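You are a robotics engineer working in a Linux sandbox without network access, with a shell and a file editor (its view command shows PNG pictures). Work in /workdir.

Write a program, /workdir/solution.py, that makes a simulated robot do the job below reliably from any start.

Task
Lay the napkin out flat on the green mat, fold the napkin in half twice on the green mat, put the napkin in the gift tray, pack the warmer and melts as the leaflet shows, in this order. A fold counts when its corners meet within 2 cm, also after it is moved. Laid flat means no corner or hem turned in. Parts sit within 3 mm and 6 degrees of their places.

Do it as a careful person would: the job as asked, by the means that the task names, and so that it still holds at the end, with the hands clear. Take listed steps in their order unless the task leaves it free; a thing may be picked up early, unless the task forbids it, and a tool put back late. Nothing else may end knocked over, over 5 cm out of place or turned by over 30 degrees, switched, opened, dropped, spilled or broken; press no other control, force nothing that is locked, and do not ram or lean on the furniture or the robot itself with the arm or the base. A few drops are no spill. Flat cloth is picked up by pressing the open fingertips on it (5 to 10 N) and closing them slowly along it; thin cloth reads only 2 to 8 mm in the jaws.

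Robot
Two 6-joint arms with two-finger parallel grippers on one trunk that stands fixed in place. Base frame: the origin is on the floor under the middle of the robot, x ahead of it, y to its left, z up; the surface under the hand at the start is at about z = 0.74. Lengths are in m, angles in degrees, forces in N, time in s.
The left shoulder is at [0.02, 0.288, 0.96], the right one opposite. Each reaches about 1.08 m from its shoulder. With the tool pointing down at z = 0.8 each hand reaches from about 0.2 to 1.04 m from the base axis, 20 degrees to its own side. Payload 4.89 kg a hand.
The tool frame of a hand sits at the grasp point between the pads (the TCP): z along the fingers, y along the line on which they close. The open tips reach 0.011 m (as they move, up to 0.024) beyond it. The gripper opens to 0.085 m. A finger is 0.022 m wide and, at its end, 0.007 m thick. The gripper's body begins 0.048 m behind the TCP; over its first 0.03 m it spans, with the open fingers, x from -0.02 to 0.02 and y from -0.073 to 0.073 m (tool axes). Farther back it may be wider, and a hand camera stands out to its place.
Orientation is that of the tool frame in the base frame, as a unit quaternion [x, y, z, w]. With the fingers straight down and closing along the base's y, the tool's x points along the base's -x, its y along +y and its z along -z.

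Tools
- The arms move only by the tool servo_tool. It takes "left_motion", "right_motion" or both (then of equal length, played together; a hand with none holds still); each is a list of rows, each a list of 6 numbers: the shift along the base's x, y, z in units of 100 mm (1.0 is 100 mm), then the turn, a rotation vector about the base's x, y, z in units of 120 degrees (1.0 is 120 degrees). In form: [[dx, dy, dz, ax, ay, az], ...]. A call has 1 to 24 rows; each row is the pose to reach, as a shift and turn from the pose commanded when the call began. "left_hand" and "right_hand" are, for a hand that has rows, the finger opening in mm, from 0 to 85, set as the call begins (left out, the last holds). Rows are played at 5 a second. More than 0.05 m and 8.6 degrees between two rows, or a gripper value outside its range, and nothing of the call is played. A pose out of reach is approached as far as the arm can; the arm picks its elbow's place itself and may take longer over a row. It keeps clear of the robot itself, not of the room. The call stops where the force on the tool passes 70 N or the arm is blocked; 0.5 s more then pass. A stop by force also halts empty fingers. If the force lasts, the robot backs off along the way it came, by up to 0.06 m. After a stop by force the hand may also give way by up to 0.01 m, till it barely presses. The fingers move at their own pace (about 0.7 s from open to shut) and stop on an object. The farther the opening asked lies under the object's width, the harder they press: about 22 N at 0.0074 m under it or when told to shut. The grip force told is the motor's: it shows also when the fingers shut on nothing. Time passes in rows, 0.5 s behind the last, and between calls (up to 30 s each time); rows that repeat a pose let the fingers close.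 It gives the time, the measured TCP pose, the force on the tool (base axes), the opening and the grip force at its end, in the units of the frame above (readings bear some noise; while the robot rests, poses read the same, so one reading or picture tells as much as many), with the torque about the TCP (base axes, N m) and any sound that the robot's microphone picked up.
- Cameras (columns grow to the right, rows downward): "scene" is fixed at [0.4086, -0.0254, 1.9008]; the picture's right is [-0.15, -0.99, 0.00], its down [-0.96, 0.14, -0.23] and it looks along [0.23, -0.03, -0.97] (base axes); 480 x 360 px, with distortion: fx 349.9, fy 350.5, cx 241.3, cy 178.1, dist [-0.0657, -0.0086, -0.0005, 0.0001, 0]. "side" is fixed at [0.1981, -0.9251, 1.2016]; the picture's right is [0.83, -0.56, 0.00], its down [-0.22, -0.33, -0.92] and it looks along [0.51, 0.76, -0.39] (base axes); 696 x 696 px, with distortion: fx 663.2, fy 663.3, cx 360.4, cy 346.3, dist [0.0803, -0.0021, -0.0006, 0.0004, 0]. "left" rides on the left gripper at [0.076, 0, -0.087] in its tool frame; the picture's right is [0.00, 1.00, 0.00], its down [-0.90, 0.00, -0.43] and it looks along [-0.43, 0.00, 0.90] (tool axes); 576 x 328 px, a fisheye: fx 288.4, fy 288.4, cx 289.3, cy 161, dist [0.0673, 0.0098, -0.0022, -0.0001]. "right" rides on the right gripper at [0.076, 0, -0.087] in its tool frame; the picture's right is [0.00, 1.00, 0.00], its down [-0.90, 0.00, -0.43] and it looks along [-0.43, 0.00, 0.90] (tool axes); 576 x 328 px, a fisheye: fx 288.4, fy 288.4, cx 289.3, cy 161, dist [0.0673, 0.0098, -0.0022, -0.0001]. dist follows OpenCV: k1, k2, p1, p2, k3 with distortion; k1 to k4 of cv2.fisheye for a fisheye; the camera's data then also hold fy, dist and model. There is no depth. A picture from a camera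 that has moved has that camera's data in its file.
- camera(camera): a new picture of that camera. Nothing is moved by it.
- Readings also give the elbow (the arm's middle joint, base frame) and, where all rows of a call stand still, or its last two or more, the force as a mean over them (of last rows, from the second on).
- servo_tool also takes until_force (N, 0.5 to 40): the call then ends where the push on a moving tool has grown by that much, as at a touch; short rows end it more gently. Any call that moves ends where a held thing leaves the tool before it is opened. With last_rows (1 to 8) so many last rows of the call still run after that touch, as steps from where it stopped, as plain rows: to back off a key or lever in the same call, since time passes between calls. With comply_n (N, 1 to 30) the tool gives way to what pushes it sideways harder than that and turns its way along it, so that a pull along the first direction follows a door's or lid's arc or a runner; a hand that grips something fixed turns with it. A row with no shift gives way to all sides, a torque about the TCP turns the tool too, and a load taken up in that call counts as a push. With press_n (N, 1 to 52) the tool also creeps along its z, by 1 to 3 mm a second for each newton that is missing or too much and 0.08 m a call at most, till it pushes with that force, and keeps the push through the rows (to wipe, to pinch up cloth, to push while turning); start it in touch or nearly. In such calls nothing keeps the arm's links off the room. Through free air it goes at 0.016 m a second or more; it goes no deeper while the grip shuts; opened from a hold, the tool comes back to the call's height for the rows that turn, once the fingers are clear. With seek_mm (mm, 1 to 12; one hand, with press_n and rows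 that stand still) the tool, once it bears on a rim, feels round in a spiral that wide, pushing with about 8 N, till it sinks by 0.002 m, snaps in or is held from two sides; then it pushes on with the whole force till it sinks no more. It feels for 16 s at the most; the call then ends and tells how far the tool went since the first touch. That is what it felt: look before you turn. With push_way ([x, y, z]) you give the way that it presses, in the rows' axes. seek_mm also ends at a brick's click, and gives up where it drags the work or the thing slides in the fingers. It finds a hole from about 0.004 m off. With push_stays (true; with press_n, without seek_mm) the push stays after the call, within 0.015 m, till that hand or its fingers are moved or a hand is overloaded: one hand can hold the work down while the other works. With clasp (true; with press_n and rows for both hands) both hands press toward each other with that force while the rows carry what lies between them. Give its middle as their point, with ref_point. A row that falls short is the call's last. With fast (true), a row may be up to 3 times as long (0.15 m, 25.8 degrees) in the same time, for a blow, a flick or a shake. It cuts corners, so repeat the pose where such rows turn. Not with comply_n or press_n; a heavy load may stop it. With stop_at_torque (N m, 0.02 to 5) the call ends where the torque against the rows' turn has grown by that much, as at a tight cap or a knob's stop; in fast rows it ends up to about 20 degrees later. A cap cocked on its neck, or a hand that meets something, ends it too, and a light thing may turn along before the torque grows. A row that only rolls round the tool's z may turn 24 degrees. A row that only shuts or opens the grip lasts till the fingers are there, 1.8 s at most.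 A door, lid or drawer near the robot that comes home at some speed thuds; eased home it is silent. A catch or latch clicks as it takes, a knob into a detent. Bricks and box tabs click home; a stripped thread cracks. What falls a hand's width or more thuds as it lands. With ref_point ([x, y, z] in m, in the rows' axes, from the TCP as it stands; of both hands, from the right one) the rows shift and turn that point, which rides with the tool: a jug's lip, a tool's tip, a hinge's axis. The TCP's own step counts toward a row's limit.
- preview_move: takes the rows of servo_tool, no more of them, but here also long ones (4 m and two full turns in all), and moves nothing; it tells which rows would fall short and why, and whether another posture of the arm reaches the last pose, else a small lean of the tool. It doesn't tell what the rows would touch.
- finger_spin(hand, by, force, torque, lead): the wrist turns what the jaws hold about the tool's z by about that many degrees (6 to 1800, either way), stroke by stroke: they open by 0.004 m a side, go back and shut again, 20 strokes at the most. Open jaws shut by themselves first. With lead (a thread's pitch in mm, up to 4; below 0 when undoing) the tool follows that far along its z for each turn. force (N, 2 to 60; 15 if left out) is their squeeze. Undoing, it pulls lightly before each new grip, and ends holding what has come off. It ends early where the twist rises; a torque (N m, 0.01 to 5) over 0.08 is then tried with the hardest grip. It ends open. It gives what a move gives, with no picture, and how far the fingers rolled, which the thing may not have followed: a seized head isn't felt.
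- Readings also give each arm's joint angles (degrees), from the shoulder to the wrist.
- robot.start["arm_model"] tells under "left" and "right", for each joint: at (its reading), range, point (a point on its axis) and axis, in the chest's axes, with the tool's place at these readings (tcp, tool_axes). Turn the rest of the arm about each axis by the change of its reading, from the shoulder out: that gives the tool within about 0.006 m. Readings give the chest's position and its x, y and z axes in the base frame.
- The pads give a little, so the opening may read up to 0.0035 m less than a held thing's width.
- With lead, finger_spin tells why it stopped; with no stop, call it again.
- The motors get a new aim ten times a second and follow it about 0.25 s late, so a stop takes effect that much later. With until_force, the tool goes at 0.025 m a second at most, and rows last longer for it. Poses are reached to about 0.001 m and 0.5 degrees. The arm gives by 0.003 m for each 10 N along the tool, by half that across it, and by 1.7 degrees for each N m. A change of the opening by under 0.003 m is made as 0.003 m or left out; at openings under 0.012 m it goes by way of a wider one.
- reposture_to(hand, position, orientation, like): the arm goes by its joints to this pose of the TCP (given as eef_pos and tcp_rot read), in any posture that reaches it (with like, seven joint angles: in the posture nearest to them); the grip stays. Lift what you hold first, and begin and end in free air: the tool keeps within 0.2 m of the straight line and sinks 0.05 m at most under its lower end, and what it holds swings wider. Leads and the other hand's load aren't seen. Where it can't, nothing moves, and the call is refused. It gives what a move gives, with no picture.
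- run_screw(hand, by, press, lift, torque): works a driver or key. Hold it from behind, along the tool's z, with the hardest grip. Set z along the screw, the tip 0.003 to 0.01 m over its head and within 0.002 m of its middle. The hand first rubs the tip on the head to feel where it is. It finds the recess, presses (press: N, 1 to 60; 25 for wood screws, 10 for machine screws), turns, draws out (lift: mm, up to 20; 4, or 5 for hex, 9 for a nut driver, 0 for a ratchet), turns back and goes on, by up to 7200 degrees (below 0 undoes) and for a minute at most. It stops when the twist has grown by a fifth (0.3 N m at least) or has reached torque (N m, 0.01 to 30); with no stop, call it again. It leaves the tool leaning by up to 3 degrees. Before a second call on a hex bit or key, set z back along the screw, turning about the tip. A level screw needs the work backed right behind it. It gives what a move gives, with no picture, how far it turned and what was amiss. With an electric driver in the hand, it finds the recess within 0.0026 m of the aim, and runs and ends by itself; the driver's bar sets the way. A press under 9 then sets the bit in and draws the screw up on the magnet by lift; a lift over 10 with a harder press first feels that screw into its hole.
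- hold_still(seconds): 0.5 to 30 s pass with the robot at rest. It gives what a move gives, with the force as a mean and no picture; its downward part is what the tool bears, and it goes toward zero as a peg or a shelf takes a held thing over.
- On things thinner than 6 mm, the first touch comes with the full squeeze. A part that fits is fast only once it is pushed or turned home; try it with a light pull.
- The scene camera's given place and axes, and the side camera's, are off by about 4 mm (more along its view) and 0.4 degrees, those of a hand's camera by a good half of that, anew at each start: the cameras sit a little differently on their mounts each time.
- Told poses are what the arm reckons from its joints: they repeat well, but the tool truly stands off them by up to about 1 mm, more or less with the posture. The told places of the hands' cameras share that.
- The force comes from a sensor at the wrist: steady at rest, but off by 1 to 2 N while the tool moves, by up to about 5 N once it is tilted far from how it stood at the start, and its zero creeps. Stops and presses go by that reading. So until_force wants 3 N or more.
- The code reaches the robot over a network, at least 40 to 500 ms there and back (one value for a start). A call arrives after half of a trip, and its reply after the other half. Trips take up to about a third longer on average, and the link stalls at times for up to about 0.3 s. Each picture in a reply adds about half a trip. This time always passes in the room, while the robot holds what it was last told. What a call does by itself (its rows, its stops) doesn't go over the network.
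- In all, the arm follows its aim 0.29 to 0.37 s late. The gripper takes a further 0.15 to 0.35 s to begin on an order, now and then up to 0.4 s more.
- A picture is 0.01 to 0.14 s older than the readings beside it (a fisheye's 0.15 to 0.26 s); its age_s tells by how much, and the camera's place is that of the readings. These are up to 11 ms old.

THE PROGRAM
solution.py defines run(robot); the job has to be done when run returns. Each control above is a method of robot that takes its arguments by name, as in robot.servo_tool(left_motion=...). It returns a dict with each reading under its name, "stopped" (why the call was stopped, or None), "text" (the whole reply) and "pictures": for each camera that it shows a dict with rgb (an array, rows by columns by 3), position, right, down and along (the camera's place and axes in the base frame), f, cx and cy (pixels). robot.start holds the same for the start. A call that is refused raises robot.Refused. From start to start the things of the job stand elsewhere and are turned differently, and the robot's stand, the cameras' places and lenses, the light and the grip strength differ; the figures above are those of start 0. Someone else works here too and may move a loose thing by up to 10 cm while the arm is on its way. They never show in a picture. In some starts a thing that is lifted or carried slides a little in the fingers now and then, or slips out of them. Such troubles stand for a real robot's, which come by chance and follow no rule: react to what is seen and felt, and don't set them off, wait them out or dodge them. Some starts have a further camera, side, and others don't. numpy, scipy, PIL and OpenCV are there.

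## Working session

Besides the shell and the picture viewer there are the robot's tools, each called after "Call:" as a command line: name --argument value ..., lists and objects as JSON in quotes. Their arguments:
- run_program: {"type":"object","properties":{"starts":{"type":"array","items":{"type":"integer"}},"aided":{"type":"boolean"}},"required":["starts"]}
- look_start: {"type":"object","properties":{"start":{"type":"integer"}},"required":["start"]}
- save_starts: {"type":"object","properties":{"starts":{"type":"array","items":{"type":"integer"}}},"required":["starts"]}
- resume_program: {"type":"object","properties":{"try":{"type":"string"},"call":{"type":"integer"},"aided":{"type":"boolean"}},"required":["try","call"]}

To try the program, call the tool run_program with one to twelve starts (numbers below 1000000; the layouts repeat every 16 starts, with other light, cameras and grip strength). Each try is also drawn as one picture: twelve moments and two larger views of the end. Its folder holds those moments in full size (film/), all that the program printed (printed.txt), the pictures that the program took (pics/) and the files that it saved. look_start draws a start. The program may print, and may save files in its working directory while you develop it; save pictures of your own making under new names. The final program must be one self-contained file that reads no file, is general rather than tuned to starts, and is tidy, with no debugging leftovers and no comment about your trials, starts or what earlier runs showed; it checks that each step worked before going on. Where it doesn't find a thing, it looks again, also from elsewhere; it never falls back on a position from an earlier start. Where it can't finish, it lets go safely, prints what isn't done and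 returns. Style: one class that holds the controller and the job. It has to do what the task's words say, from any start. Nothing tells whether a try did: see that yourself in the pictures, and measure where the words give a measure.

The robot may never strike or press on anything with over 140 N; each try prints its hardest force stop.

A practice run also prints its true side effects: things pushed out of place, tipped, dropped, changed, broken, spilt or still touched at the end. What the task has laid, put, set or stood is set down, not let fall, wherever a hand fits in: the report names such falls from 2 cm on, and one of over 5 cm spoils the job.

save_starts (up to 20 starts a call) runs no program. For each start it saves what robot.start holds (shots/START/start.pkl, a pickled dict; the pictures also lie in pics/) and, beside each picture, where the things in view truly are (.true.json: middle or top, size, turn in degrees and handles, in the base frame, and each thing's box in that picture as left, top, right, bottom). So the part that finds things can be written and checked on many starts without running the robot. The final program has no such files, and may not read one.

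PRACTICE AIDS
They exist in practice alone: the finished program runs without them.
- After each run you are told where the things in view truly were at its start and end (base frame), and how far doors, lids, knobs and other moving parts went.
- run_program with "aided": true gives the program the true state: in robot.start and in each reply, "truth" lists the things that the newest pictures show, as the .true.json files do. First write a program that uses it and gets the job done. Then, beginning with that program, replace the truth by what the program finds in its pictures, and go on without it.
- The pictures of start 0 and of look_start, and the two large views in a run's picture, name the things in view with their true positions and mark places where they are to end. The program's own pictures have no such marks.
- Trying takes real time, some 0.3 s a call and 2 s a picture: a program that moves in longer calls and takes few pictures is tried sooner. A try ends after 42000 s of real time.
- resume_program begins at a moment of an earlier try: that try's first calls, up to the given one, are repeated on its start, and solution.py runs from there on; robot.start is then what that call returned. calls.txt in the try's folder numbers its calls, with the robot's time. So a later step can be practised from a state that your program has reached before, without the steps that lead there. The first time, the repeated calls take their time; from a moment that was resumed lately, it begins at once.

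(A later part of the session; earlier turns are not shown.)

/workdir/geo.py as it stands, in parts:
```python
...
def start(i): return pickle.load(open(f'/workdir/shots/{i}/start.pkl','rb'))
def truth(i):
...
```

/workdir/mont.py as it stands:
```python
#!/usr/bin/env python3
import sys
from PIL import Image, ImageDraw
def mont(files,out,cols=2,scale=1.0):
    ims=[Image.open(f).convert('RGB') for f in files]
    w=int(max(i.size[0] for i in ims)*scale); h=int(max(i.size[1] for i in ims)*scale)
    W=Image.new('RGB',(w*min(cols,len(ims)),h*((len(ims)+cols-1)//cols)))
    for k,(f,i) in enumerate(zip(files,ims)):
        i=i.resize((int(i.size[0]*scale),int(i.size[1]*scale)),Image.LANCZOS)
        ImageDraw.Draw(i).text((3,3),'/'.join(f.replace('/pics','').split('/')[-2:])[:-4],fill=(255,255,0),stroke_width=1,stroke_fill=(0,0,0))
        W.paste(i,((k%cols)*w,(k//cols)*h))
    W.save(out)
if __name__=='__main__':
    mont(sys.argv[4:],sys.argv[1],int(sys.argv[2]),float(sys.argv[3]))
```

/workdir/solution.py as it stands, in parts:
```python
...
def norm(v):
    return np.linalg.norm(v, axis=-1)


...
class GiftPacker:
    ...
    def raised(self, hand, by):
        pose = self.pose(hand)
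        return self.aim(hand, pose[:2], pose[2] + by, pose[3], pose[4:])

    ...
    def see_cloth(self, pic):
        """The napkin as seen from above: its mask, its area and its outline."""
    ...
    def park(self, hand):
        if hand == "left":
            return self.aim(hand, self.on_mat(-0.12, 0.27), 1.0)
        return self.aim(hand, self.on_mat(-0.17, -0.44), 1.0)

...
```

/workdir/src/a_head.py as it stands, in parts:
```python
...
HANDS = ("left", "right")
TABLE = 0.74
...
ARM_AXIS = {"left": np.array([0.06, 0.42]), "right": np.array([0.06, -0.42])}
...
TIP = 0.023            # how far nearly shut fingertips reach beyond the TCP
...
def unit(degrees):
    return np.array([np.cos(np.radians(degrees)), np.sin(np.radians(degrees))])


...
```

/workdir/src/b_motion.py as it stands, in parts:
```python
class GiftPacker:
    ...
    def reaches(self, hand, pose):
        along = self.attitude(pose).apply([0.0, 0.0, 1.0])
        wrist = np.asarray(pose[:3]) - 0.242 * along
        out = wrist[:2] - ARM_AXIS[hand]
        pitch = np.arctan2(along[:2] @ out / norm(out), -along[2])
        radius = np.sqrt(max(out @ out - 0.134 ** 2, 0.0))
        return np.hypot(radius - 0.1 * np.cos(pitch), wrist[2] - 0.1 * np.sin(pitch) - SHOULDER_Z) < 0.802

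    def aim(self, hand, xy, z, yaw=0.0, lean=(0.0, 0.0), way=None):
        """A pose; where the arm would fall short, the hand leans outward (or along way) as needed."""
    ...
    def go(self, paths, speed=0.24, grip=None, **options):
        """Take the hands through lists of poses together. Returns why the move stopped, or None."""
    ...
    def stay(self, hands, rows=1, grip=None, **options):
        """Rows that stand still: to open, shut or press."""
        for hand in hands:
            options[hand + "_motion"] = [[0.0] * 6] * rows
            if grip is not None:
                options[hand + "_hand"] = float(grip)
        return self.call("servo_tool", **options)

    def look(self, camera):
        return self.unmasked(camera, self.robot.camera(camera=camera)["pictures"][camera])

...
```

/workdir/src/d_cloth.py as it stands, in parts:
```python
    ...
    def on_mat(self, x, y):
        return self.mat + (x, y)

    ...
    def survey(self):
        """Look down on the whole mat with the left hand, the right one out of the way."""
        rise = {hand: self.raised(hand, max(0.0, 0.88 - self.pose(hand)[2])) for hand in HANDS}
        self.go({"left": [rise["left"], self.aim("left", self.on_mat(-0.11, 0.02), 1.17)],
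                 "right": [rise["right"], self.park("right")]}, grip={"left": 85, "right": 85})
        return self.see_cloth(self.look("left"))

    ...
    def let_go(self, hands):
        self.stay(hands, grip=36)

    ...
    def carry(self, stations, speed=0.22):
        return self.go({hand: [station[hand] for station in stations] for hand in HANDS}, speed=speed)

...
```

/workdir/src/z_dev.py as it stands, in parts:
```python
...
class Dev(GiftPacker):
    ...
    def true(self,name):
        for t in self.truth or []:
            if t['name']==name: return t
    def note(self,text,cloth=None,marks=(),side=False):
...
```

```bash
cd /workdir; cut -c1-260 runs/005_start1/log.txt; ls runs/005_start1/pics | grep png | tr '\n' ' '; python3 mont.py v/m.png 3 1.0 $(ls runs/005_start1/pics/*.png | grep -v 000_ | tail -n 12 | grep -v side) runs/005_start1/n0*.png
```

```text
[2s c112.5]    servo_tool {'left_motion': 1, 'left_hand': 85.0, 'right_motion': 1, 'right_hand': 85.0}  |l [0.6842, 0.1679, 1.1703][0.0, 0.0, -0.0] F[0.4, 0.0, 0.1] w0.085 g0.0 |r [0.6242, -0.2921, 1.0008][0.0, 0.0, -0.0] F[0.0, 0.1, -0.7] w0.085 g0.0
[4s c112.5]    look left
[4s c112.5] N1 begin area 0.1058 TRUE open 0.92 top 0.762 [[86, 124, 1], [126, -181, 3], [-194, -172, 1], [-190, 160, 6]]
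[10s c115.5]    servo_tool {'left_motion': 10, 'left_hand': 38.0, 'right_motion': 10, 'right_hand': 38.0}  |l [0.6219, 0.2908, 0.7748][-45.0, -0.0, 0.0] F[0.4, -0.1, 0.0] w0.0374 g0.1 |r [0.6176, -0.0056, 0.775][45.0, -0.0, 0.0] F[0.1, 0.0, 0.4] w0.0382 g0.1
[20s c117.7]    servo_tool {'press_n': 6, 'left_motion': 3, 'right_motion': 3}  |l [0.6217, 0.2897, 0.7637][-45.0, 0.0, -0.0] F[-1.0, 0.9, 16.2] w0.0386 g2.2 |r [0.6183, -0.0063, 0.7637][45.0, 0.0, 0.0] F[-2.4, -1.8, 18.2] w0.0374 g2.8
[64s c123.4]    servo_tool {'press_n': 6, 'left_motion': 1, 'left_hand': 0.0, 'right_motion': 1, 'right_hand': 0.0}  |l [0.6218, 0.2891, 0.7654][-45.0, 0.0, -0.0] F[-0.9, -2.7, 7.0] w0.0023 g3.1 |r [0.6179, -0.0059, 0.7651][45.0, 0.0, 0.0] F[-0.7, 2.3, 4.8] w0
[67s c123.4]    look left
[69s c123.4]    look right
[69s c123.4] N2 held True 0.295  TRUE open 0.86 top 0.762 [[84, 128, 1], [120, -179, 3], [-195, -172, 7], [-189, 159, 1]]
[103s c127.3]    servo_tool {'left_motion': 14, 'right_motion': 14}  |l [0.463, 0.2767, 1.0072][-90.0, 0.0, 0.0] F[0.4, -0.3, -0.1] w0.002 g2.9 |r [0.4631, -0.0207, 1.0079][90.0, -0.0, -0.0] F[0.4, 0.2, -0.2] w0.002 g26.1
[106s c127.3]    look left
[109s c127.3]    look right
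[109s c127.3] N3 hang  TRUE open 0.11 top 0.996 [[-342, 132, -32], [-313, -174, -42], [-331, -196, 251], [-347, 129, 230]]
[145s c131.2]    servo_tool {'left_motion': 14, 'right_motion': 14}  |l [0.9192, 0.2751, 0.7709][-130.0, -0.0, -0.0] F[0.0, -1.2, 1.6] w0.002 g2.6 |r [0.9192, -0.0191, 0.7701][130.0, 9.0, 4.0] F[-0.1, 1.4, 1.3] w0.002 g26.1
[148s c131.2]    look left
[151s c131.2]    look right
[151s c131.2] N4 down  TRUE open 0.82 top 0.759 [[-156, 141, 8], [-160, -192, 1], [145, -187, 14], [101, 128, 5]]
[164s c133.0]    servo_tool {'left_motion': 1, 'left_hand': 36.0, 'right_motion': 1, 'right_hand': 36.0}  |l [0.9189, 0.2746, 0.7696][-130.0, -0.0, -0.0] F[0.1, 0.2, 0.2] w0.0359 g0.0 |r [0.919, -0.0192, 0.7698][130.0, 9.0, 4.0] F[0.0, -0.4, 0.6] w0.0359 g0.1
[166s c133.0]    look left
[168s c133.0]    look right
[184s c138.1]    servo_tool {'left_motion': 20, 'left_hand': 85.0, 'right_motion': 20, 'right_hand': 85.0}  |l [0.6843, 0.1685, 1.1707][-0.0, -0.0, -0.0] F[-0.1, 0.0, -0.2] w0.085 g0.1 |r [0.6248, -0.2925, 1.0001][0.0, 0.0, 0.0] F[0.1, -0.1, -0.4] w0.085 g0.0
[186s c138.1]    look left
[186s c138.1] N5 laid area 0.0943 TRUE open 0.83 top 0.76 [[-156, 141, 8], [-159, -192, 1], [124, -193, 2], [96, 128, 11]]
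065_left.png 067_left.png 073_left.png 074_right.png 076_left.png 077_right.png 080_left.png 081_right.png 083_left.png 084_right.png 087_left.png 
```

View /workdir/v/m.png

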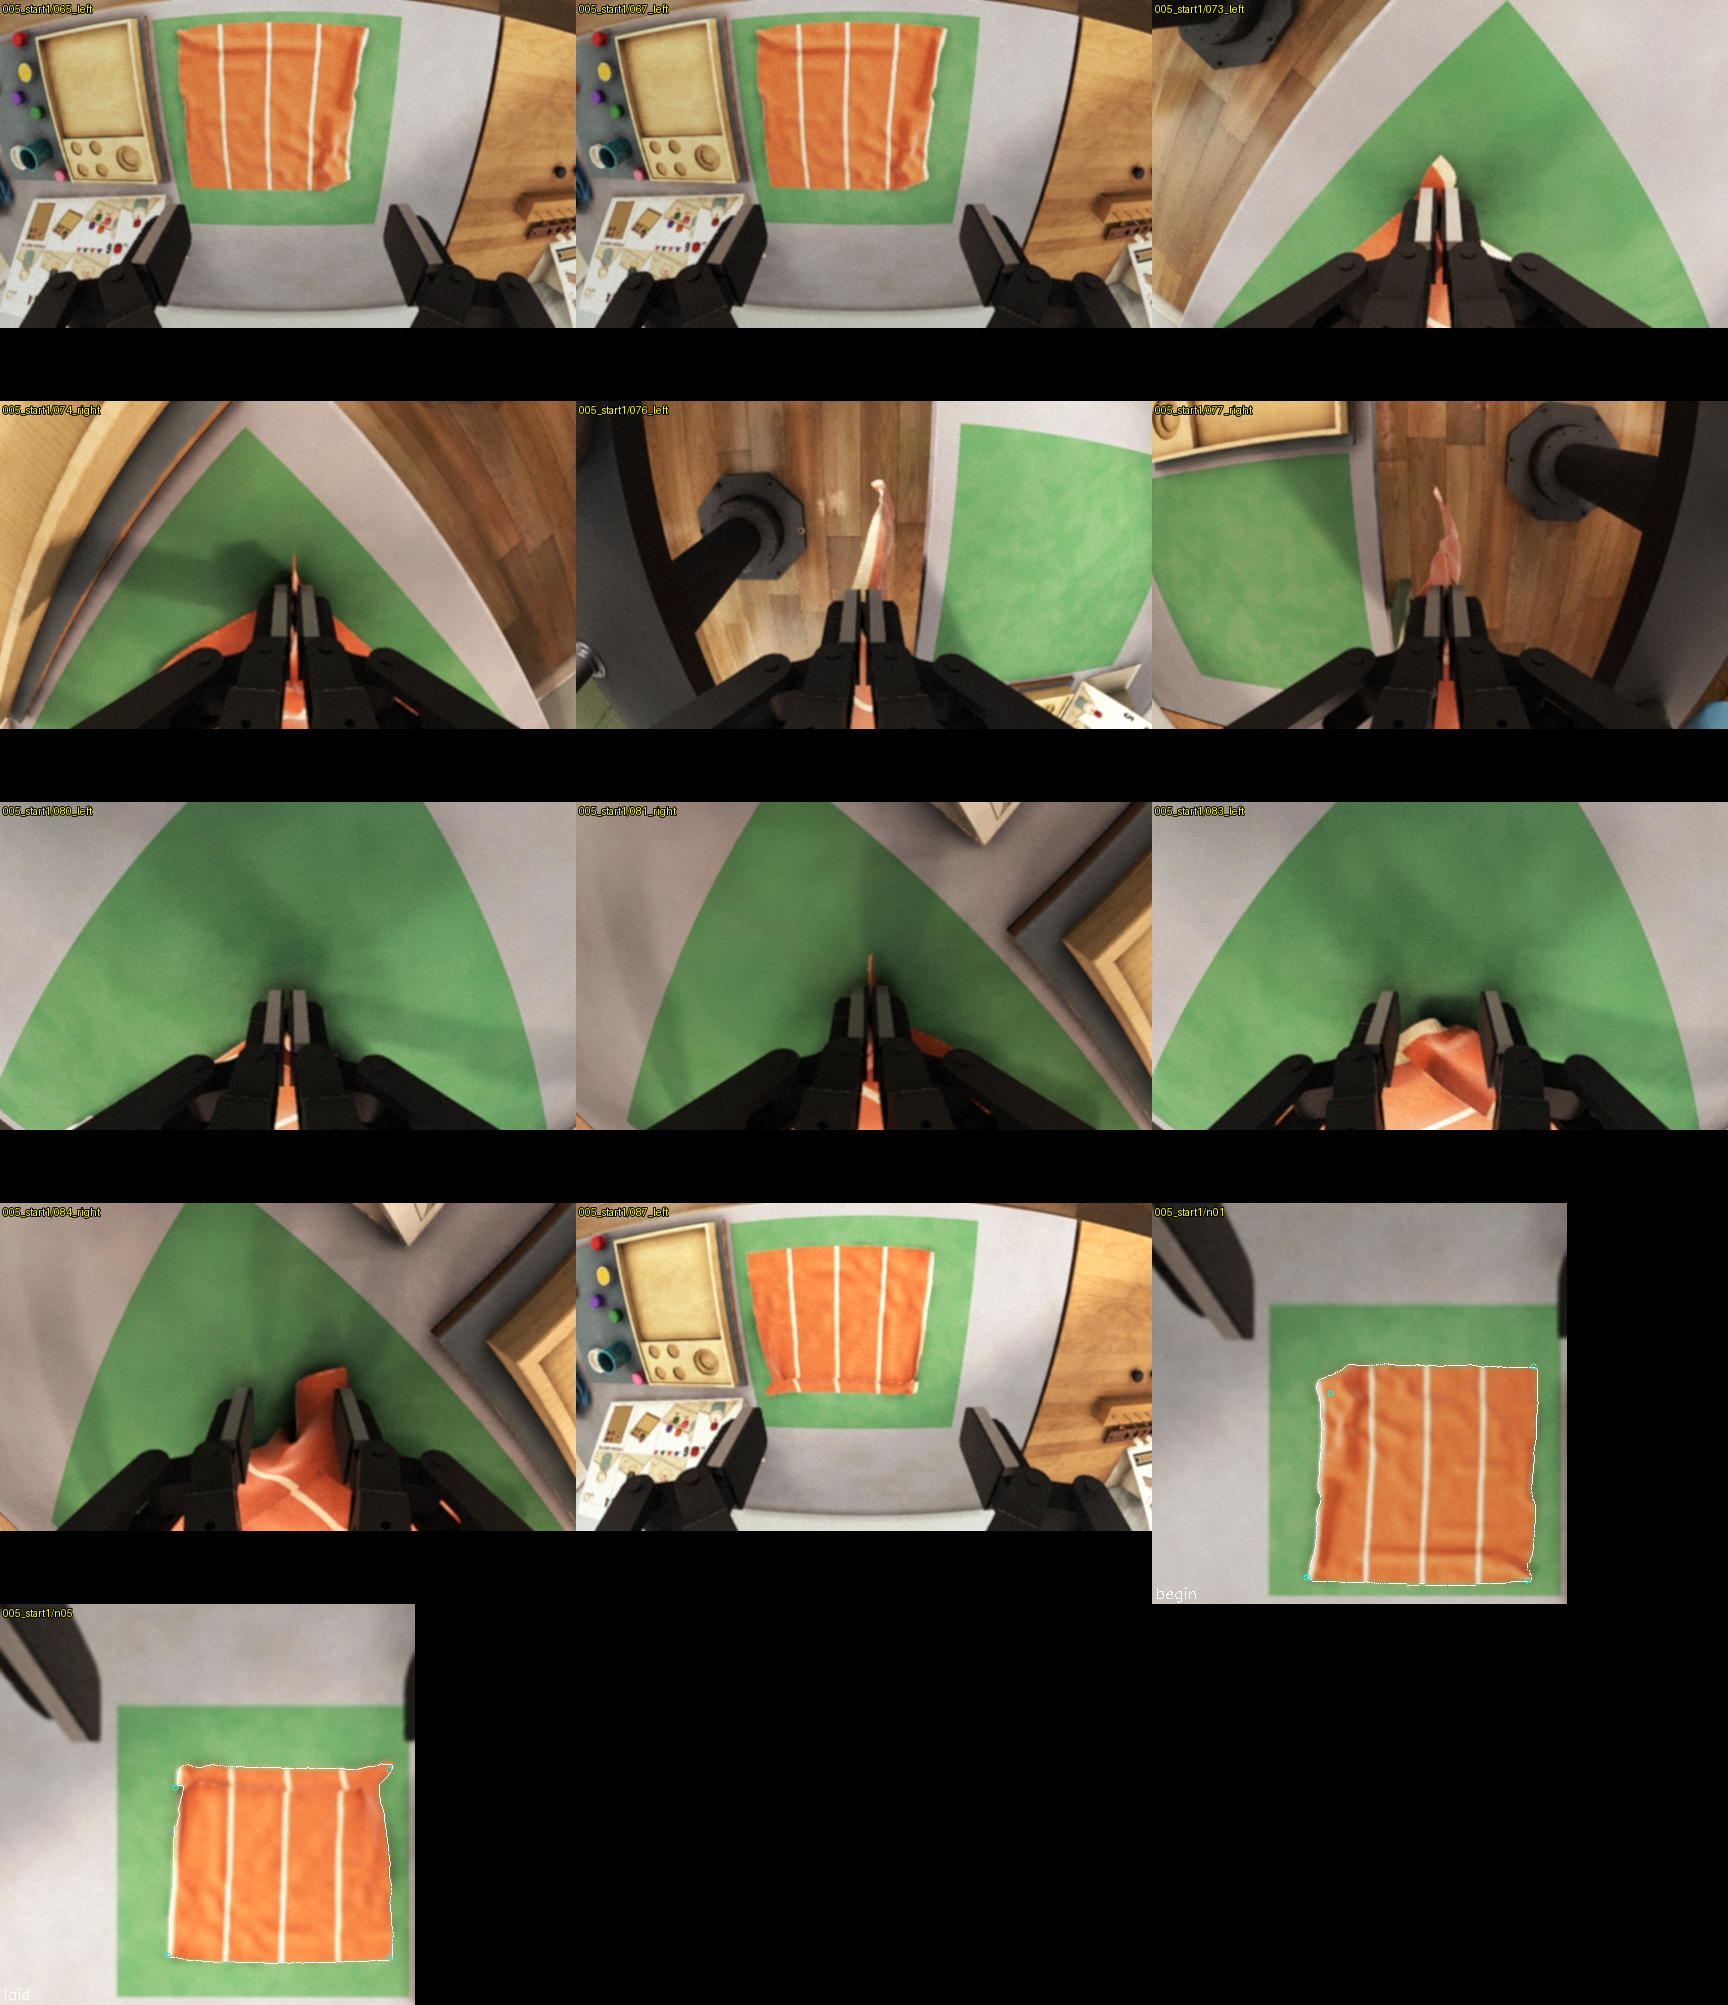

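```bash
cd /workdir; python3 -c "
from PIL import Image
P='runs/005_start1/pics/'
ims=[Image.open(P+f).crop(b).resize((640,512),Image.LANCZOS) for f,b in [('083_left.png',(208,190,368,318)),('084_right.png',(208,160,408,320)),('087_left.png',(170,130,270,210)),('087_left.png',(280,130,380,210)),('067_left.png',(280,110,380,190)),('076_left.png',(208,70,368,198))]]
W=Image.new('RGB',(1920,1024))
for k,i in enumerate(ims): W.paste(i,(k%3*640,k//3*512))
W.resize((1440,768)).save('v/m.png')
import geo
print([tuple(geo.truth(i)['green mat_top']['top'][:2]) for i in range(16)])
print({h:[(j['at'],j['range']) for j in geo.start(0)['arm_model'][h]['joints']] if 'joints' in geo.start(0)['arm_model'][h] else geo.start(0)['arm_model'][h] for h in ('left','right')})
"
```

```text
[(0.698, 0.098), (0.798, 0.148), (0.748, 0.148), (0.648, 0.098), (0.748, 0.298), (0.798, 0.248), (0.748, 0.298), (0.698, 0.148), (0.648, 0.148), (0.798, 0.248), (0.748, 0.148), (0.748, 0.148), (0.598, 0.248), (0.648, 0.248), (0.698, 0.248), (0.798, 0.148)]
{'left': {'at': [17.0, 10.04, 0.0, 97.62, 107.79, 89.95, 17.03], 'range': [[-170.0, 170.0], [-95.0, 112.0], [0.0, 0.0], [2.0, 164.0], [-66.0, 273.0], [-170.0, 170.0], [-175.0, 175.0]], 'point': [[0.06, 0.42, 0.0], [0.0197, 0.288, 0.0], [0.0197, 0.288, 0.0], [0.1288, 0.3917, 0.4185], [0.486, 0.2825, 0.2996], [0.4489, 0.161, 0.2996], [0.5447, 0.1316, 0.1998]], 'axis': [[0.0, 0.0, -1.0], [0.2923, 0.9563, 0.0], [0.0, 0.0, 0.0], [0.2923, 0.9563, 0.0], [-0.2923, -0.9563, 0.0], [0.9563, -0.2923, 0.0023], [-0.0019, 0.0015, 1.0]], 'slides': [False, False, False, False, False, False, False], 'tcp': [0.545, 0.1314, 0.0578], 'tool_axes': [[-1.0, -0.0006, -0.0019], [-0.0006, 1.0, -0.0015], [0.0019, -0.0015, -1.0]]}, 'right': {'at': [-18.23, 4.04, 0.0, 95.34, 99.49, 89.93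, -18.11], 'range': [[-170.0, 170.0], [-95.0, 112.0], [0.0, 0.0], [2.0, 164.0], [-66.0, 273.0], [-170.0, 170.0], [-175.0, 175.0]], 'point': [[0.06, -0.42, 0.0], [0.1032, -0.2889, 0.0], [0.1032, -0.2889, 0.0], [0.0906, -0.4227, 0.4239], [0.458, -0.5437, 0.3601], [0.4977, -0.4231, 0.3601], [0.5929, -0.4543, 0.2603]], 'axis': [[0.0, 0.0, 1.0], [0.3128, 0.9498, 0.0], [0.0, 0.0, 0.0], [0.3128, 0.9498, 0.0], [-0.3128, -0.9498, 0.0], [-0.9498, 0.3128, -0.002], [0.0023, 0.0006, -1.0]], 'slides': [False, False, False, False, False, False, False], 'tcp': [0.5932, -0.4542, 0.1182], 'tool_axes': [[-1.0, 0.002, -0.0023], [0.002, 1.0, 0.0006], [0.0023, 0.0006, -1.0]]}}
```

View /workdir/v/m.png

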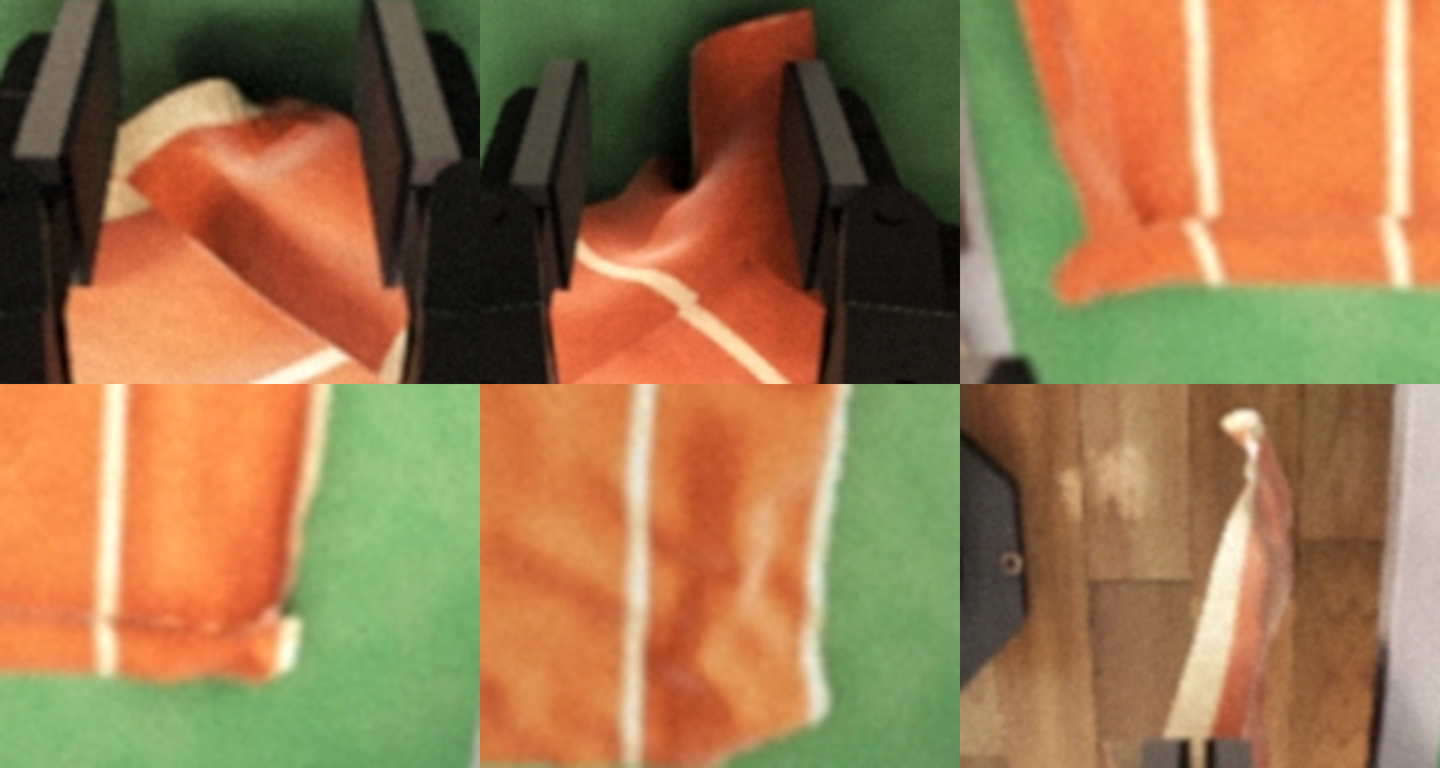

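```bash
cd /workdir
cat > src/x_common.py <<'EOF'

class Exp(Dev):
    def corners(c):
        P=np.array(c.true('napkin')['own_corners'])[:,:2]; m=P.mean(0)
        return {k:P[np.argmax((P-m)@d)] for k,d in dict(nl=(-1,1),nr=(-1,-1),fl=(1,1),fr=(1,-1)).items()}
    def shots(c,hands=HANDS):
        for h in hands: c.look(h)
    def tip_pose(c,hand,xy,up,yaw,pitch=0.0,way=None):
        """fingertip centre over xy, lowest edge `up` above the table; pitch leans the fingers along way"""
        way=yaw if way is None else way
        sign=1 if unit(way)@(xy-ARM_AXIS[hand])>0 else -1
        for more in range(0,70,2):
            p=pitch+sign*more; s=np.radians(p)
            pose=np.array([*(xy-TIP*np.sin(s)*unit(way)),TABLE+up+TIP*np.cos(s)+0.011*abs(np.sin(s)),yaw,*(p*unit(way))])
            if c.reaches(hand,pose): break
        return pose
    def pinch2(c,poses,opening=38,n=6):
        c.go({h:[p+(0,0,0.07,0,0,0),p+(0,0,0.006,0,0,0)] for h,p in poses.items()},grip={h:opening for h in poses})
        c.stay(poses,2,press_n=n)
        c.stay(poses,grip=0,press_n=n)
EOF
cat > src/run2.py <<'EOF'

def run(robot):
    c=Exp(robot)
    c.mat=np.array([0.798,0.148])
    c.look('left'); K=c.corners()
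    c.pinch2({'left':c.tip_pose('left',K['nl']+0.025*unit(-45),0,-45),'right':c.tip_pose('right',K['nr']+0.025*unit(45),0,45)})
    span=c.span(); c.note(f'held {span:.3f}')
    def st(x,up,yaw,lean=0.0,span=span):
        return {'left':c.aim('left',c.on_mat(x,-0.02+span/2),TABLE+up,-yaw,(lean,0)),'right':c.aim('right',c.on_mat(x,-0.02-span/2),TABLE+up,yaw,(lean,0))}
    c.carry([st(-0.13,0.15,45),st(0.0,0.33,50),st(0.16,0.335,55)])
    c.note('hang',side=True)
    c.carry([st(0.14,0.315,55),st(0.05,0.27,55),st(-0.16,0.06,45,10),st(-0.18,0.03,45,15)])
    c.let_go(HANDS)
    cloth=c.survey(); c.note('laid',cloth); K=c.corners()
    L=K['fl']+(-0.003,-0.025); R=K['fr']+(-0.008,0.025)
    c.pinch2({'left':c.tip_pose('left',L,0,0),'right':c.tip_pose('right',R,0,0)})
    c.shots()
    L2=K['nl']+(0.003,-0.025); R2=K['nr']+(0.008,0.025)
    path=[(0.06,0.05,0),(0.3,0.125,0),(0.55,0.14,10),(0.85,0.07,20),(1.0,0.012,25)]
    c.go({h:[c.tip_pose(h,a+(b-a)*t,up,0,p) for t,up,p in path[:3]] for h,a,b in (('left',L,L2),('right',R,R2))})
    c.shots(); c.note('mid',side=True)
    c.go({h:[c.tip_pose(h,a+(b-a)*t,up,0,p) for t,up,p in path[3:]] for h,a,b in (('left',L,L2),('right',R,R2))},speed=0.15)
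    c.shots(); c.note('down',side=True)
    c.let_go(HANDS)
    c.shots()
    cloth=c.survey(); c.note('fold',cloth)
EOF
cat > mk.sh <<'EOF'
#!/bin/sh
cd /workdir; cat src/a_head.py src/b_motion.py src/c_cloth_vision.py src/d_cloth.py src/z_dev.py src/x_common.py src/$1.py > solution.py; python3 -c "import ast;ast.parse(open('solution.py').read())"
EOF
chmod +x mk.sh; ./mk.sh run2
```

```text
(no output)
```

Call:
resume_program --try "004_start1" --call 48 --aided true

```text
start 1: the program ran to its end; ended at 154 s after 25 calls; force stops 0; side effects: none; picture: runs/006_start1/film.png
truly, at the start (base frame, m): napkin middle [0.806, 0.08, 0.762], its own corners [[0.712, 0.128, 0.741], [0.775, 0.023, 0.741], [0.767, 0.044, 0.778], [0.95, 0.137, 0.741]], 23% lying open; green mat top [0.798, 0.148, 0.74], turned -90.0 degrees; gift tray top [0.685, -0.207, 0.758], turned -90.0 degrees; beeswax tealight middle [0.638, -0.377, 0.764], turned -90.0 degrees; melt warmer middle [0.819, -0.397, 0.781], turned -90.0 degrees; warmer dish middle [0.833, -0.477, 0.762], turned -19.0 degrees; pink wax melt middle [0.881, -0.359, 0.762], turned -55.0 degrees; green wax melt middle [0.729, -0.372, 0.762], turned -90.0 degrees; orange wax melt middle [0.659, -0.512, 0.762], turned -90.0 degrees; purple wax melt middle [0.691, -0.423, 0.762], turned -19.0 degrees; red wax melt middle [0.569, -0.381, 0.762], turned 104.0 degrees; gift tray middle [0.732, -0.207, 0.765], turned -90.0 degrees; gift board middle [0.736, -0.322, 0.746], turned -90.0 degrees; gift leaflet middle [1.047, -0.301, 0.873], turned -86.0 degrees
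truly, at the end (base frame, m): napkin middle [0.687, 0.158, 0.745], its own corners [[0.608, 0.279, 0.752], [0.852, 0.17, 0.743], [0.619, -0.045, 0.741], [0.582, 0.289, 0.741]], 53% lying open; green mat top [0.798, 0.148, 0.74], turned -90.0 degrees; gift tray top [0.685, -0.207, 0.758], turned -90.0 degrees; beeswax tealight middle [0.638, -0.377, 0.764], turned -90.0 degrees; melt warmer middle [0.819, -0.397, 0.781], turned -90.0 degrees; warmer dish middle [0.833, -0.477, 0.762], turned -19.0 degrees; pink wax melt middle [0.881, -0.359, 0.762], turned -55.0 degrees; green wax melt middle [0.729, -0.372, 0.762], turned -90.0 degrees; orange wax melt middle [0.659, -0.512, 0.762], turned -90.0 degrees; purple wax melt middle [0.691, -0.423, 0.762], turned -19.0 degrees; red wax melt middle [0.569, -0.381, 0.762], turned 104.0 degrees; gift board middle [0.736, -0.322, 0.746], turned -90.0 degrees; gift tray middle [0.732, -0.207, 0.765], turned -90.0 degrees; gift leaflet middle [1.047, -0.301, 0.873], turned -86.0 degrees
```

```bash
cd /workdir; R=runs/006_start1; cut -c1-250 $R/log.txt | grep -v look; python3 mont.py v/m.png 4 0.8 $(ls $R/pics/*.png | grep -v 000_ | grep -v side | tail -n 9|head -n 8) $R/n0*.png
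```

```text
[12s c114.5]    servo_tool {'left_motion': 10, 'left_hand': 38.0, 'right_motion': 10, 'right_hand': 38.0}  |l [0.6216, 0.2902, 0.7689][-45.0, -0.0, -0.0] F[0.0, 0.1, 0.0] w0.0374 g0.0 |r [0.6173, -0.0063, 0.7692][45.0, -0.0, -0.0] F[-0.2, -0.2, 0.3] 
[20s c115.7]    servo_tool {'press_n': 6, 'left_motion': 2, 'right_motion': 2}  |l [0.6216, 0.2902, 0.7652][-45.0, -0.0, -0.0] F[0.3, -0.1, 0.5] w0.0374 g0.1 |r [0.6173, -0.0068, 0.7643][45.0, 0.0, 0.0] F[0.3, 0.0, 0.2] w0.0382 g0.1
[92s c121.4]    servo_tool {'press_n': 6, 'left_motion': 1, 'left_hand': 0.0, 'right_motion': 1, 'right_hand': 0.0}  |l [0.6221, 0.2899, 0.7656][-45.0, -0.0, -0.0] F[-0.3, -2.8, 4.7] w0.0023 g8.0 |r [0.6178, -0.005, 0.7652][45.0, 0.0, 0.0] F[-0.9, 1.
[92s c121.4] N1 held 0.295  TRUE open 0.92 top 0.762 [[82, 124, 1], [122, -181, 3], [-198, -172, 1], [-194, 160, 6]]
[153s c125.2]    servo_tool {'left_motion': 14, 'right_motion': 14}  |l [0.9578, 0.2756, 1.0724][-55.0, 18.0, -3.0] F[0.1, -1.4, 0.3] w0.002 g7.4 |r [0.9572, -0.0211, 1.0721][55.0, 31.0, 14.0] F[0.1, 0.2, 1.0] w0.0023 g6.7
[153s c125.2] N2 hang  TRUE open 0.92 top 0.762 [[82, 124, 1], [122, -181, 3], [-198, -172, 1], [-194, 160, 6]]
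[207s c128.5]    servo_tool {'left_motion': 13, 'right_motion': 13}  |l [0.6181, 0.2758, 0.7697][-45.0, 15.0, -0.0] F[0.9, -2.1, 0.4] w0.0016 g7.0 |r [0.6182, -0.0196, 0.7706][45.0, 15.0, 0.0] F[0.3, 1.4, 0.2] w0.0023 g6.5
[225s c130.1]    servo_tool {'left_motion': 1, 'left_hand': 36.0, 'right_motion': 1, 'right_hand': 36.0}  |l [0.6182, 0.2756, 0.7698][-45.0, 15.0, -0.0] F[0.7, -0.3, 0.2] w0.0355 g0.0 |r [0.6183, -0.0196, 0.7705][45.0, 15.0, -0.0] F[0.0, 0.0, -0.1] w
[239s c133.1]    servo_tool {'left_motion': 10, 'left_hand': 85.0, 'right_motion': 10, 'right_hand': 85.0}  |l [0.6874, 0.1682, 1.1699][0.0, -0.0, 0.0] F[0.0, 0.2, -0.6] w0.0846 g0.1 |r [0.6277, -0.2914, 0.9994][0.0, -0.0, 0.0] F[0.4, -0.3, -0.4] w0.
[241s c133.1] N3 laid area 0.1061 TRUE open 0.93 top 0.756 [[126, 146, 1], [127, -186, 3], [-196, -189, 5], [-201, 140, 1]]
[251s c136.5]    servo_tool {'left_motion': 12, 'left_hand': 38.0, 'right_motion': 12, 'right_hand': 38.0}  |l [0.9209, 0.2693, 0.7689][0.0, 0.0, 0.0] F[0.7, 0.0, 0.3] w0.0378 g0.0 |r [0.9132, -0.0135, 0.7706][0.0, 10.0, -0.0] F[0.1, -0.3, 0.2] w0.03
[264s c137.7]    servo_tool {'press_n': 6, 'left_motion': 2, 'right_motion': 2}  |l [0.9208, 0.2691, 0.7643][0.0, 0.0, 0.0] F[0.2, 0.3, 0.4] w0.0378 g0.0 |r [0.9144, -0.0137, 0.7658][0.0, 10.0, -0.0] F[0.0, -0.8, 0.3] w0.0378 g0.0
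[319s c143.4]    servo_tool {'press_n': 6, 'left_motion': 1, 'left_hand': 0.0, 'right_motion': 1, 'right_hand': 0.0}  |l [0.9217, 0.2676, 0.7655][0.0, 0.0, -0.0] F[0.4, -3.2, 6.3] w0.0039 g5.1 |r [0.9151, -0.0121, 0.7661][0.0, 10.0, -0.0] F[-1.1, 1.0
[352s c146.0]    servo_tool {'left_motion': 7, 'right_motion': 7}  |l [0.7396, 0.2672, 0.9011][0.0, 10.0, 0.0] F[0.5, -0.3, 0.2] w0.002 g25.9 |r [0.7438, -0.0156, 0.9][0.0, 10.0, -0.0] F[0.5, -0.1, -0.2] w0.0 g21.4
[358s c146.0] N4 mid  TRUE open 0.61 top 0.891 [[-46, 127, 126], [104, -31, 3], [-182, -191, 1], [-200, 142, 1]]
[385s c148.7]    servo_tool {'left_motion': 8, 'right_motion': 8}  |l [0.5902, 0.2626, 0.7777][0.0, 25.0, 0.0] F[0.7, -0.1, 0.8] w0.002 g26.3 |r [0.6005, -0.0169, 0.7776][-0.0, 25.0, 0.0] F[0.2, -0.2, 0.9] w0.0 g21.0
[391s c148.7] N5 down  TRUE open 0.52 top 0.769 [[-187, 124, 7], [54, 22, 3], [-179, -193, 1], [-216, 141, 1]]
[409s c150.6]    servo_tool {'left_motion': 1, 'left_hand': 36.0, 'right_motion': 1, 'right_hand': 36.0}  |l [0.5901, 0.2626, 0.7776][0.0, 25.0, 0.0] F[0.5, -0.1, 0.8] w0.0359 g0.1 |r [0.6005, -0.0168, 0.7775][-0.0, 25.0, 0.0] F[0.3, -0.3, 0.5] w0.03
[423s c153.8]    servo_tool {'left_motion': 10, 'left_hand': 85.0, 'right_motion': 10, 'right_hand': 85.0}  |l [0.6888, 0.1684, 1.1705][-0.0, 0.0, -0.0] F[0.3, 0.5, -0.4] w0.085 g0.0 |r [0.6277, -0.2921, 1.0002][-0.0, 0.0, -0.0] F[0.1, -0.2, -0.2] w0
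[425s c153.8] N6 fold area 0.0591 TRUE open 0.53 top 0.773 [[-190, 131, 12], [54, 22, 3], [-179, -193, 1], [-216, 141, 1]]
```

View /workdir/v/m.png

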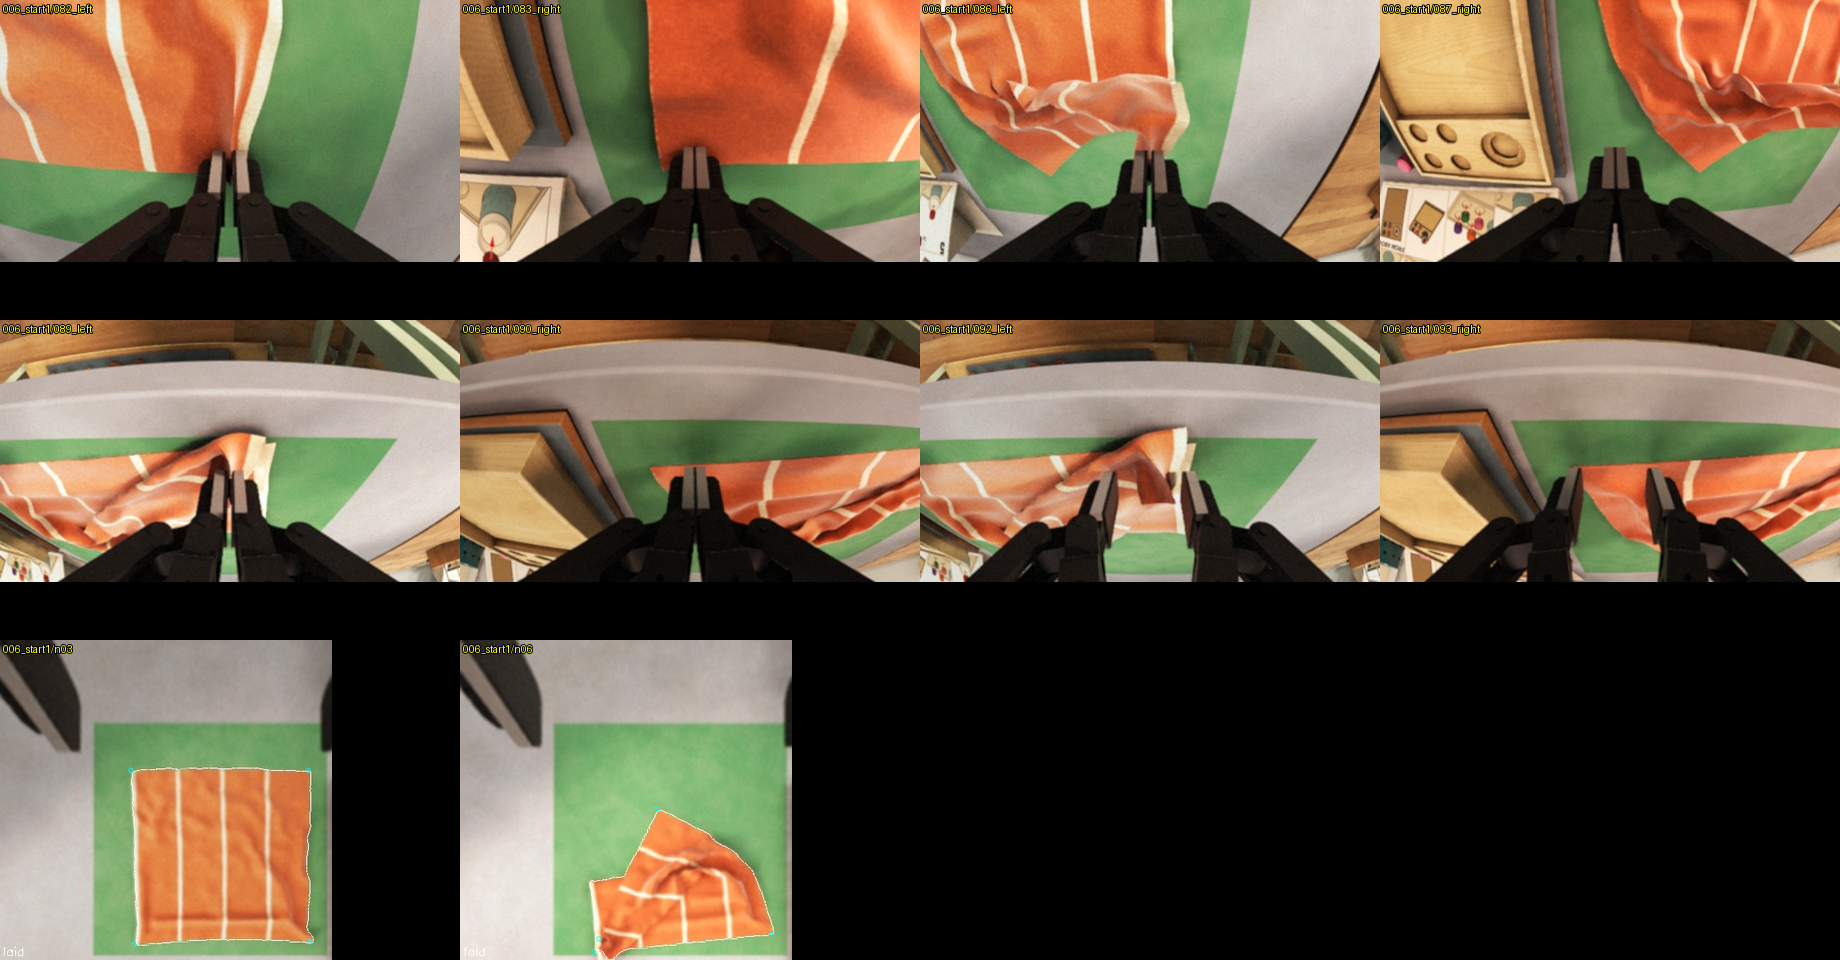

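```bash
cd /workdir
grep -n camera runs/006_start1/calls.txt | tail -n 12 | tr '\n' ';'
python3 - <<'EOF'
s=open('src/x_common.py').read()
s=s[:s.index('    def pinch2')]+'''    def pinch2(c,poses,opening=38,n=6):
        c.go({h:[p+(0,0,0.07,0,0,0),p+(0,0,0.003,0,0,0)] for h,p in poses.items()},grip={h:opening for h in poses})
        for k in range(4):
            c.stay(poses,3,press_n=n)
            if all(c.now[h+'_ft_force'][2]>0.7*n for h in poses): break
        c.stay(poses,grip=0,press_n=n)
'''
open('src/x_common.py','w').write(s)
EOF
cat > src/run2.py <<'EOF'

def run(robot):
    c=Exp(robot)
    c.mat=np.array([0.798,0.148])
    def grab(L,R,u,pitch=0,inset=0.025,up=0.0,opening=38):
        c.u=u; c.pitch=pitch
        c.pinch2({'left':c.tip_pose('left',L+inset*unit(u-45*c.side),up,u-45*c.side,pitch),'right':c.tip_pose('right',R+inset*unit(u+45*c.side),up,u+45*c.side,pitch)},opening)
        c.half=norm(L-R)/2-inset*0.707
    def st(mid,up):
        v=unit(c.u+90*c.side)
        return {'left':c.tip_pose('left',mid+c.half*v,up,c.u-45*c.side,c.pitch),'right':c.tip_pose('right',mid-c.half*v,up,c.u+45*c.side,c.pitch)}
    def slay(m0,a,keys,over):
        U=unit(c.u)
        c.carry([st(m0+0.06*U,0.12),st(m0+0.14*U,0.32),st(a+(-0.03-over)*U,0.32)])
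        c.note('hang',side=True)
        c.carry([st(a-over*U,0.29 if not over else 0.25),st(a+0.10*U,0.25),st(a+0.18*U,0.135)],speed=0.18)
        c.shots(); c.note('turn',side=True)
        c.carry([st(a+0.075*U,0.07)],speed=0.15)
        c.shots(); c.note('near',side=True)
        P=np.array(c.true('napkin')['own_corners']); return P[np.argsort(P[:,2])]
    c.look('left'); K=c.corners()
    c.side=-1
    grab(K['fr'],K['nr'],90)
    P=slay((K['fr']+K['nr'])/2,c.on_mat(-0.035,-0.09),None,0)
    low=P[:2,:2]; L=low[np.argmax(low[:,0])]; R=low[np.argmin(low[:,0])]
    c.go({'left':c.tip_pose('left',L+0.025*unit(135),0.008,135),'right':c.tip_pose('right',R+0.025*unit(45),0.008,45)},speed=0.1)
    c.let_go(HANDS); c.shots()
    cloth=c.survey(); c.note('fold1',cloth)
    O=cloth['outline']; ext=lambda d:O[np.argmax(O@np.array(d))]
    c.side=1
    L,R=ext((-1,1)),ext((-1,-1))
    grab(L,R,0,10)
    c.shots()
    P=slay((L+R)/2,c.on_mat(-0.16,-0.04),None,0.13)
    cloth=c.see_cloth(c.look('left')); c.note('left',cloth)
    cloth=c.see_cloth(c.look('right')); c.note('right',cloth)
    R=P[:2,:2].mean(0); L=R+(0,2*c.half+0.035)
    c.go({'left':c.tip_pose('left',L+0.025*unit(-45),0.012,-45,10),'right':c.tip_pose('right',R+0.025*unit(45),0.012,45,10)},speed=0.1)
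    c.let_go(HANDS); c.shots()
    cloth=c.survey(); c.note('fold2',cloth)
    O=cloth['outline']
    L,R=ext((-1,1)),ext((-1,-1))
    grab(L,R,0,10,0.03,0.004,44)
    c.shots()
    m=(L+R)/2; bay=c.on_mat(-0.113,-0.355)
    c.carry([st(m+(0.04,0),0.07),st(m+(0.09,0),0.21),st(bay+(0.09,0),0.21)])
    c.note('hang',side=True)
    c.carry([st(bay+(0.08,0),0.155),st(bay+(0.01,0),0.115),st(bay+(-0.06,0),0.032)],speed=0.15)
    c.let_go(HANDS); c.shots()
    c.go({'left':[c.raised('left',0.1),c.park('left')],'right':[c.raised('right',0.1),c.aim('right',bay+(-0.03,0),0.95)]},grip={'right':85})
    c.look('right'); c.note('end',side=True)
EOF
./mk.sh run2
```

```text
48:48 111.5 s camera;49:49 111.7 s camera;57:57 133.2 s camera;61:61 143.5 s camera;62:62 143.7 s camera;64:64 146.1 s camera;65:65 146.3 s camera;67:67 148.8 s camera;68:68 148.9 s camera;70:70 150.7 s camera;71:71 150.8 s camera;73:73 153.9 s camera;
```

Call:
resume_program --try "006_start1" --call 57 --aided true

```text
start 1: the program ran to its end; ended at 214 s after 52 calls; force stops 0; side effects: none; picture: runs/007_start1/film.png
truly, at the start (base frame, m): napkin middle [0.806, 0.08, 0.762], its own corners [[0.712, 0.128, 0.741], [0.775, 0.023, 0.741], [0.767, 0.044, 0.778], [0.95, 0.137, 0.741]], 23% lying open; green mat top [0.798, 0.148, 0.74], turned -90.0 degrees; gift tray top [0.685, -0.207, 0.758], turned -90.0 degrees; beeswax tealight middle [0.638, -0.377, 0.764], turned -90.0 degrees; melt warmer middle [0.819, -0.397, 0.781], turned -90.0 degrees; warmer dish middle [0.833, -0.477, 0.762], turned -19.0 degrees; pink wax melt middle [0.881, -0.359, 0.762], turned -55.0 degrees; green wax melt middle [0.729, -0.372, 0.762], turned -90.0 degrees; orange wax melt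 middle [0.659, -0.512, 0.762], turned -90.0 degrees; purple wax melt middle [0.691, -0.423, 0.762], turned -19.0 degrees; red wax melt middle [0.569, -0.381, 0.762], turned 104.0 degrees; gift tray middle [0.732, -0.207, 0.765], turned -90.0 degrees; gift board middle [0.736, -0.322, 0.746], turned -90.0 degrees; gift leaflet middle [1.047, -0.301, 0.873], turned -86.0 degrees
truly, at the end (base frame, m): napkin middle [0.748, -0.109, 0.771], its own corners [[0.614, -0.257, 0.762], [0.825, -0.096, 0.76], [0.837, -0.066, 0.754], [0.866, -0.072, 0.754]], 23% lying open; green mat top [0.798, 0.148, 0.74], turned -90.0 degrees; gift tray top [0.685, -0.207, 0.758], turned -90.0 degrees; beeswax tealight middle [0.638, -0.377, 0.764], turned -90.0 degrees; melt warmer middle [0.819, -0.397, 0.781], turned -90.0 degrees; warmer dish middle [0.833, -0.477, 0.762], turned -19.0 degrees; pink wax melt middle [0.881, -0.359, 0.762], turned -55.0 degrees; green wax melt middle [0.729, -0.372, 0.762], turned -90.0 degrees; orange wax melt middle [0.659, -0.512, 0.762], turned -90.0 degrees; purple wax melt middle [0.691, -0.423, 0.762], turned -19.0 degrees; red wax melt middle [0.569, -0.381, 0.762], turned 104.0 degrees; gift tray middle [0.732, -0.207, 0.765], turned -90.0 degrees; gift board middle [0.736, -0.322, 0.746], turned -90.0 degrees; gift leaflet middle [1.047, -0.301, 0.873], turned -86.0 degrees
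```

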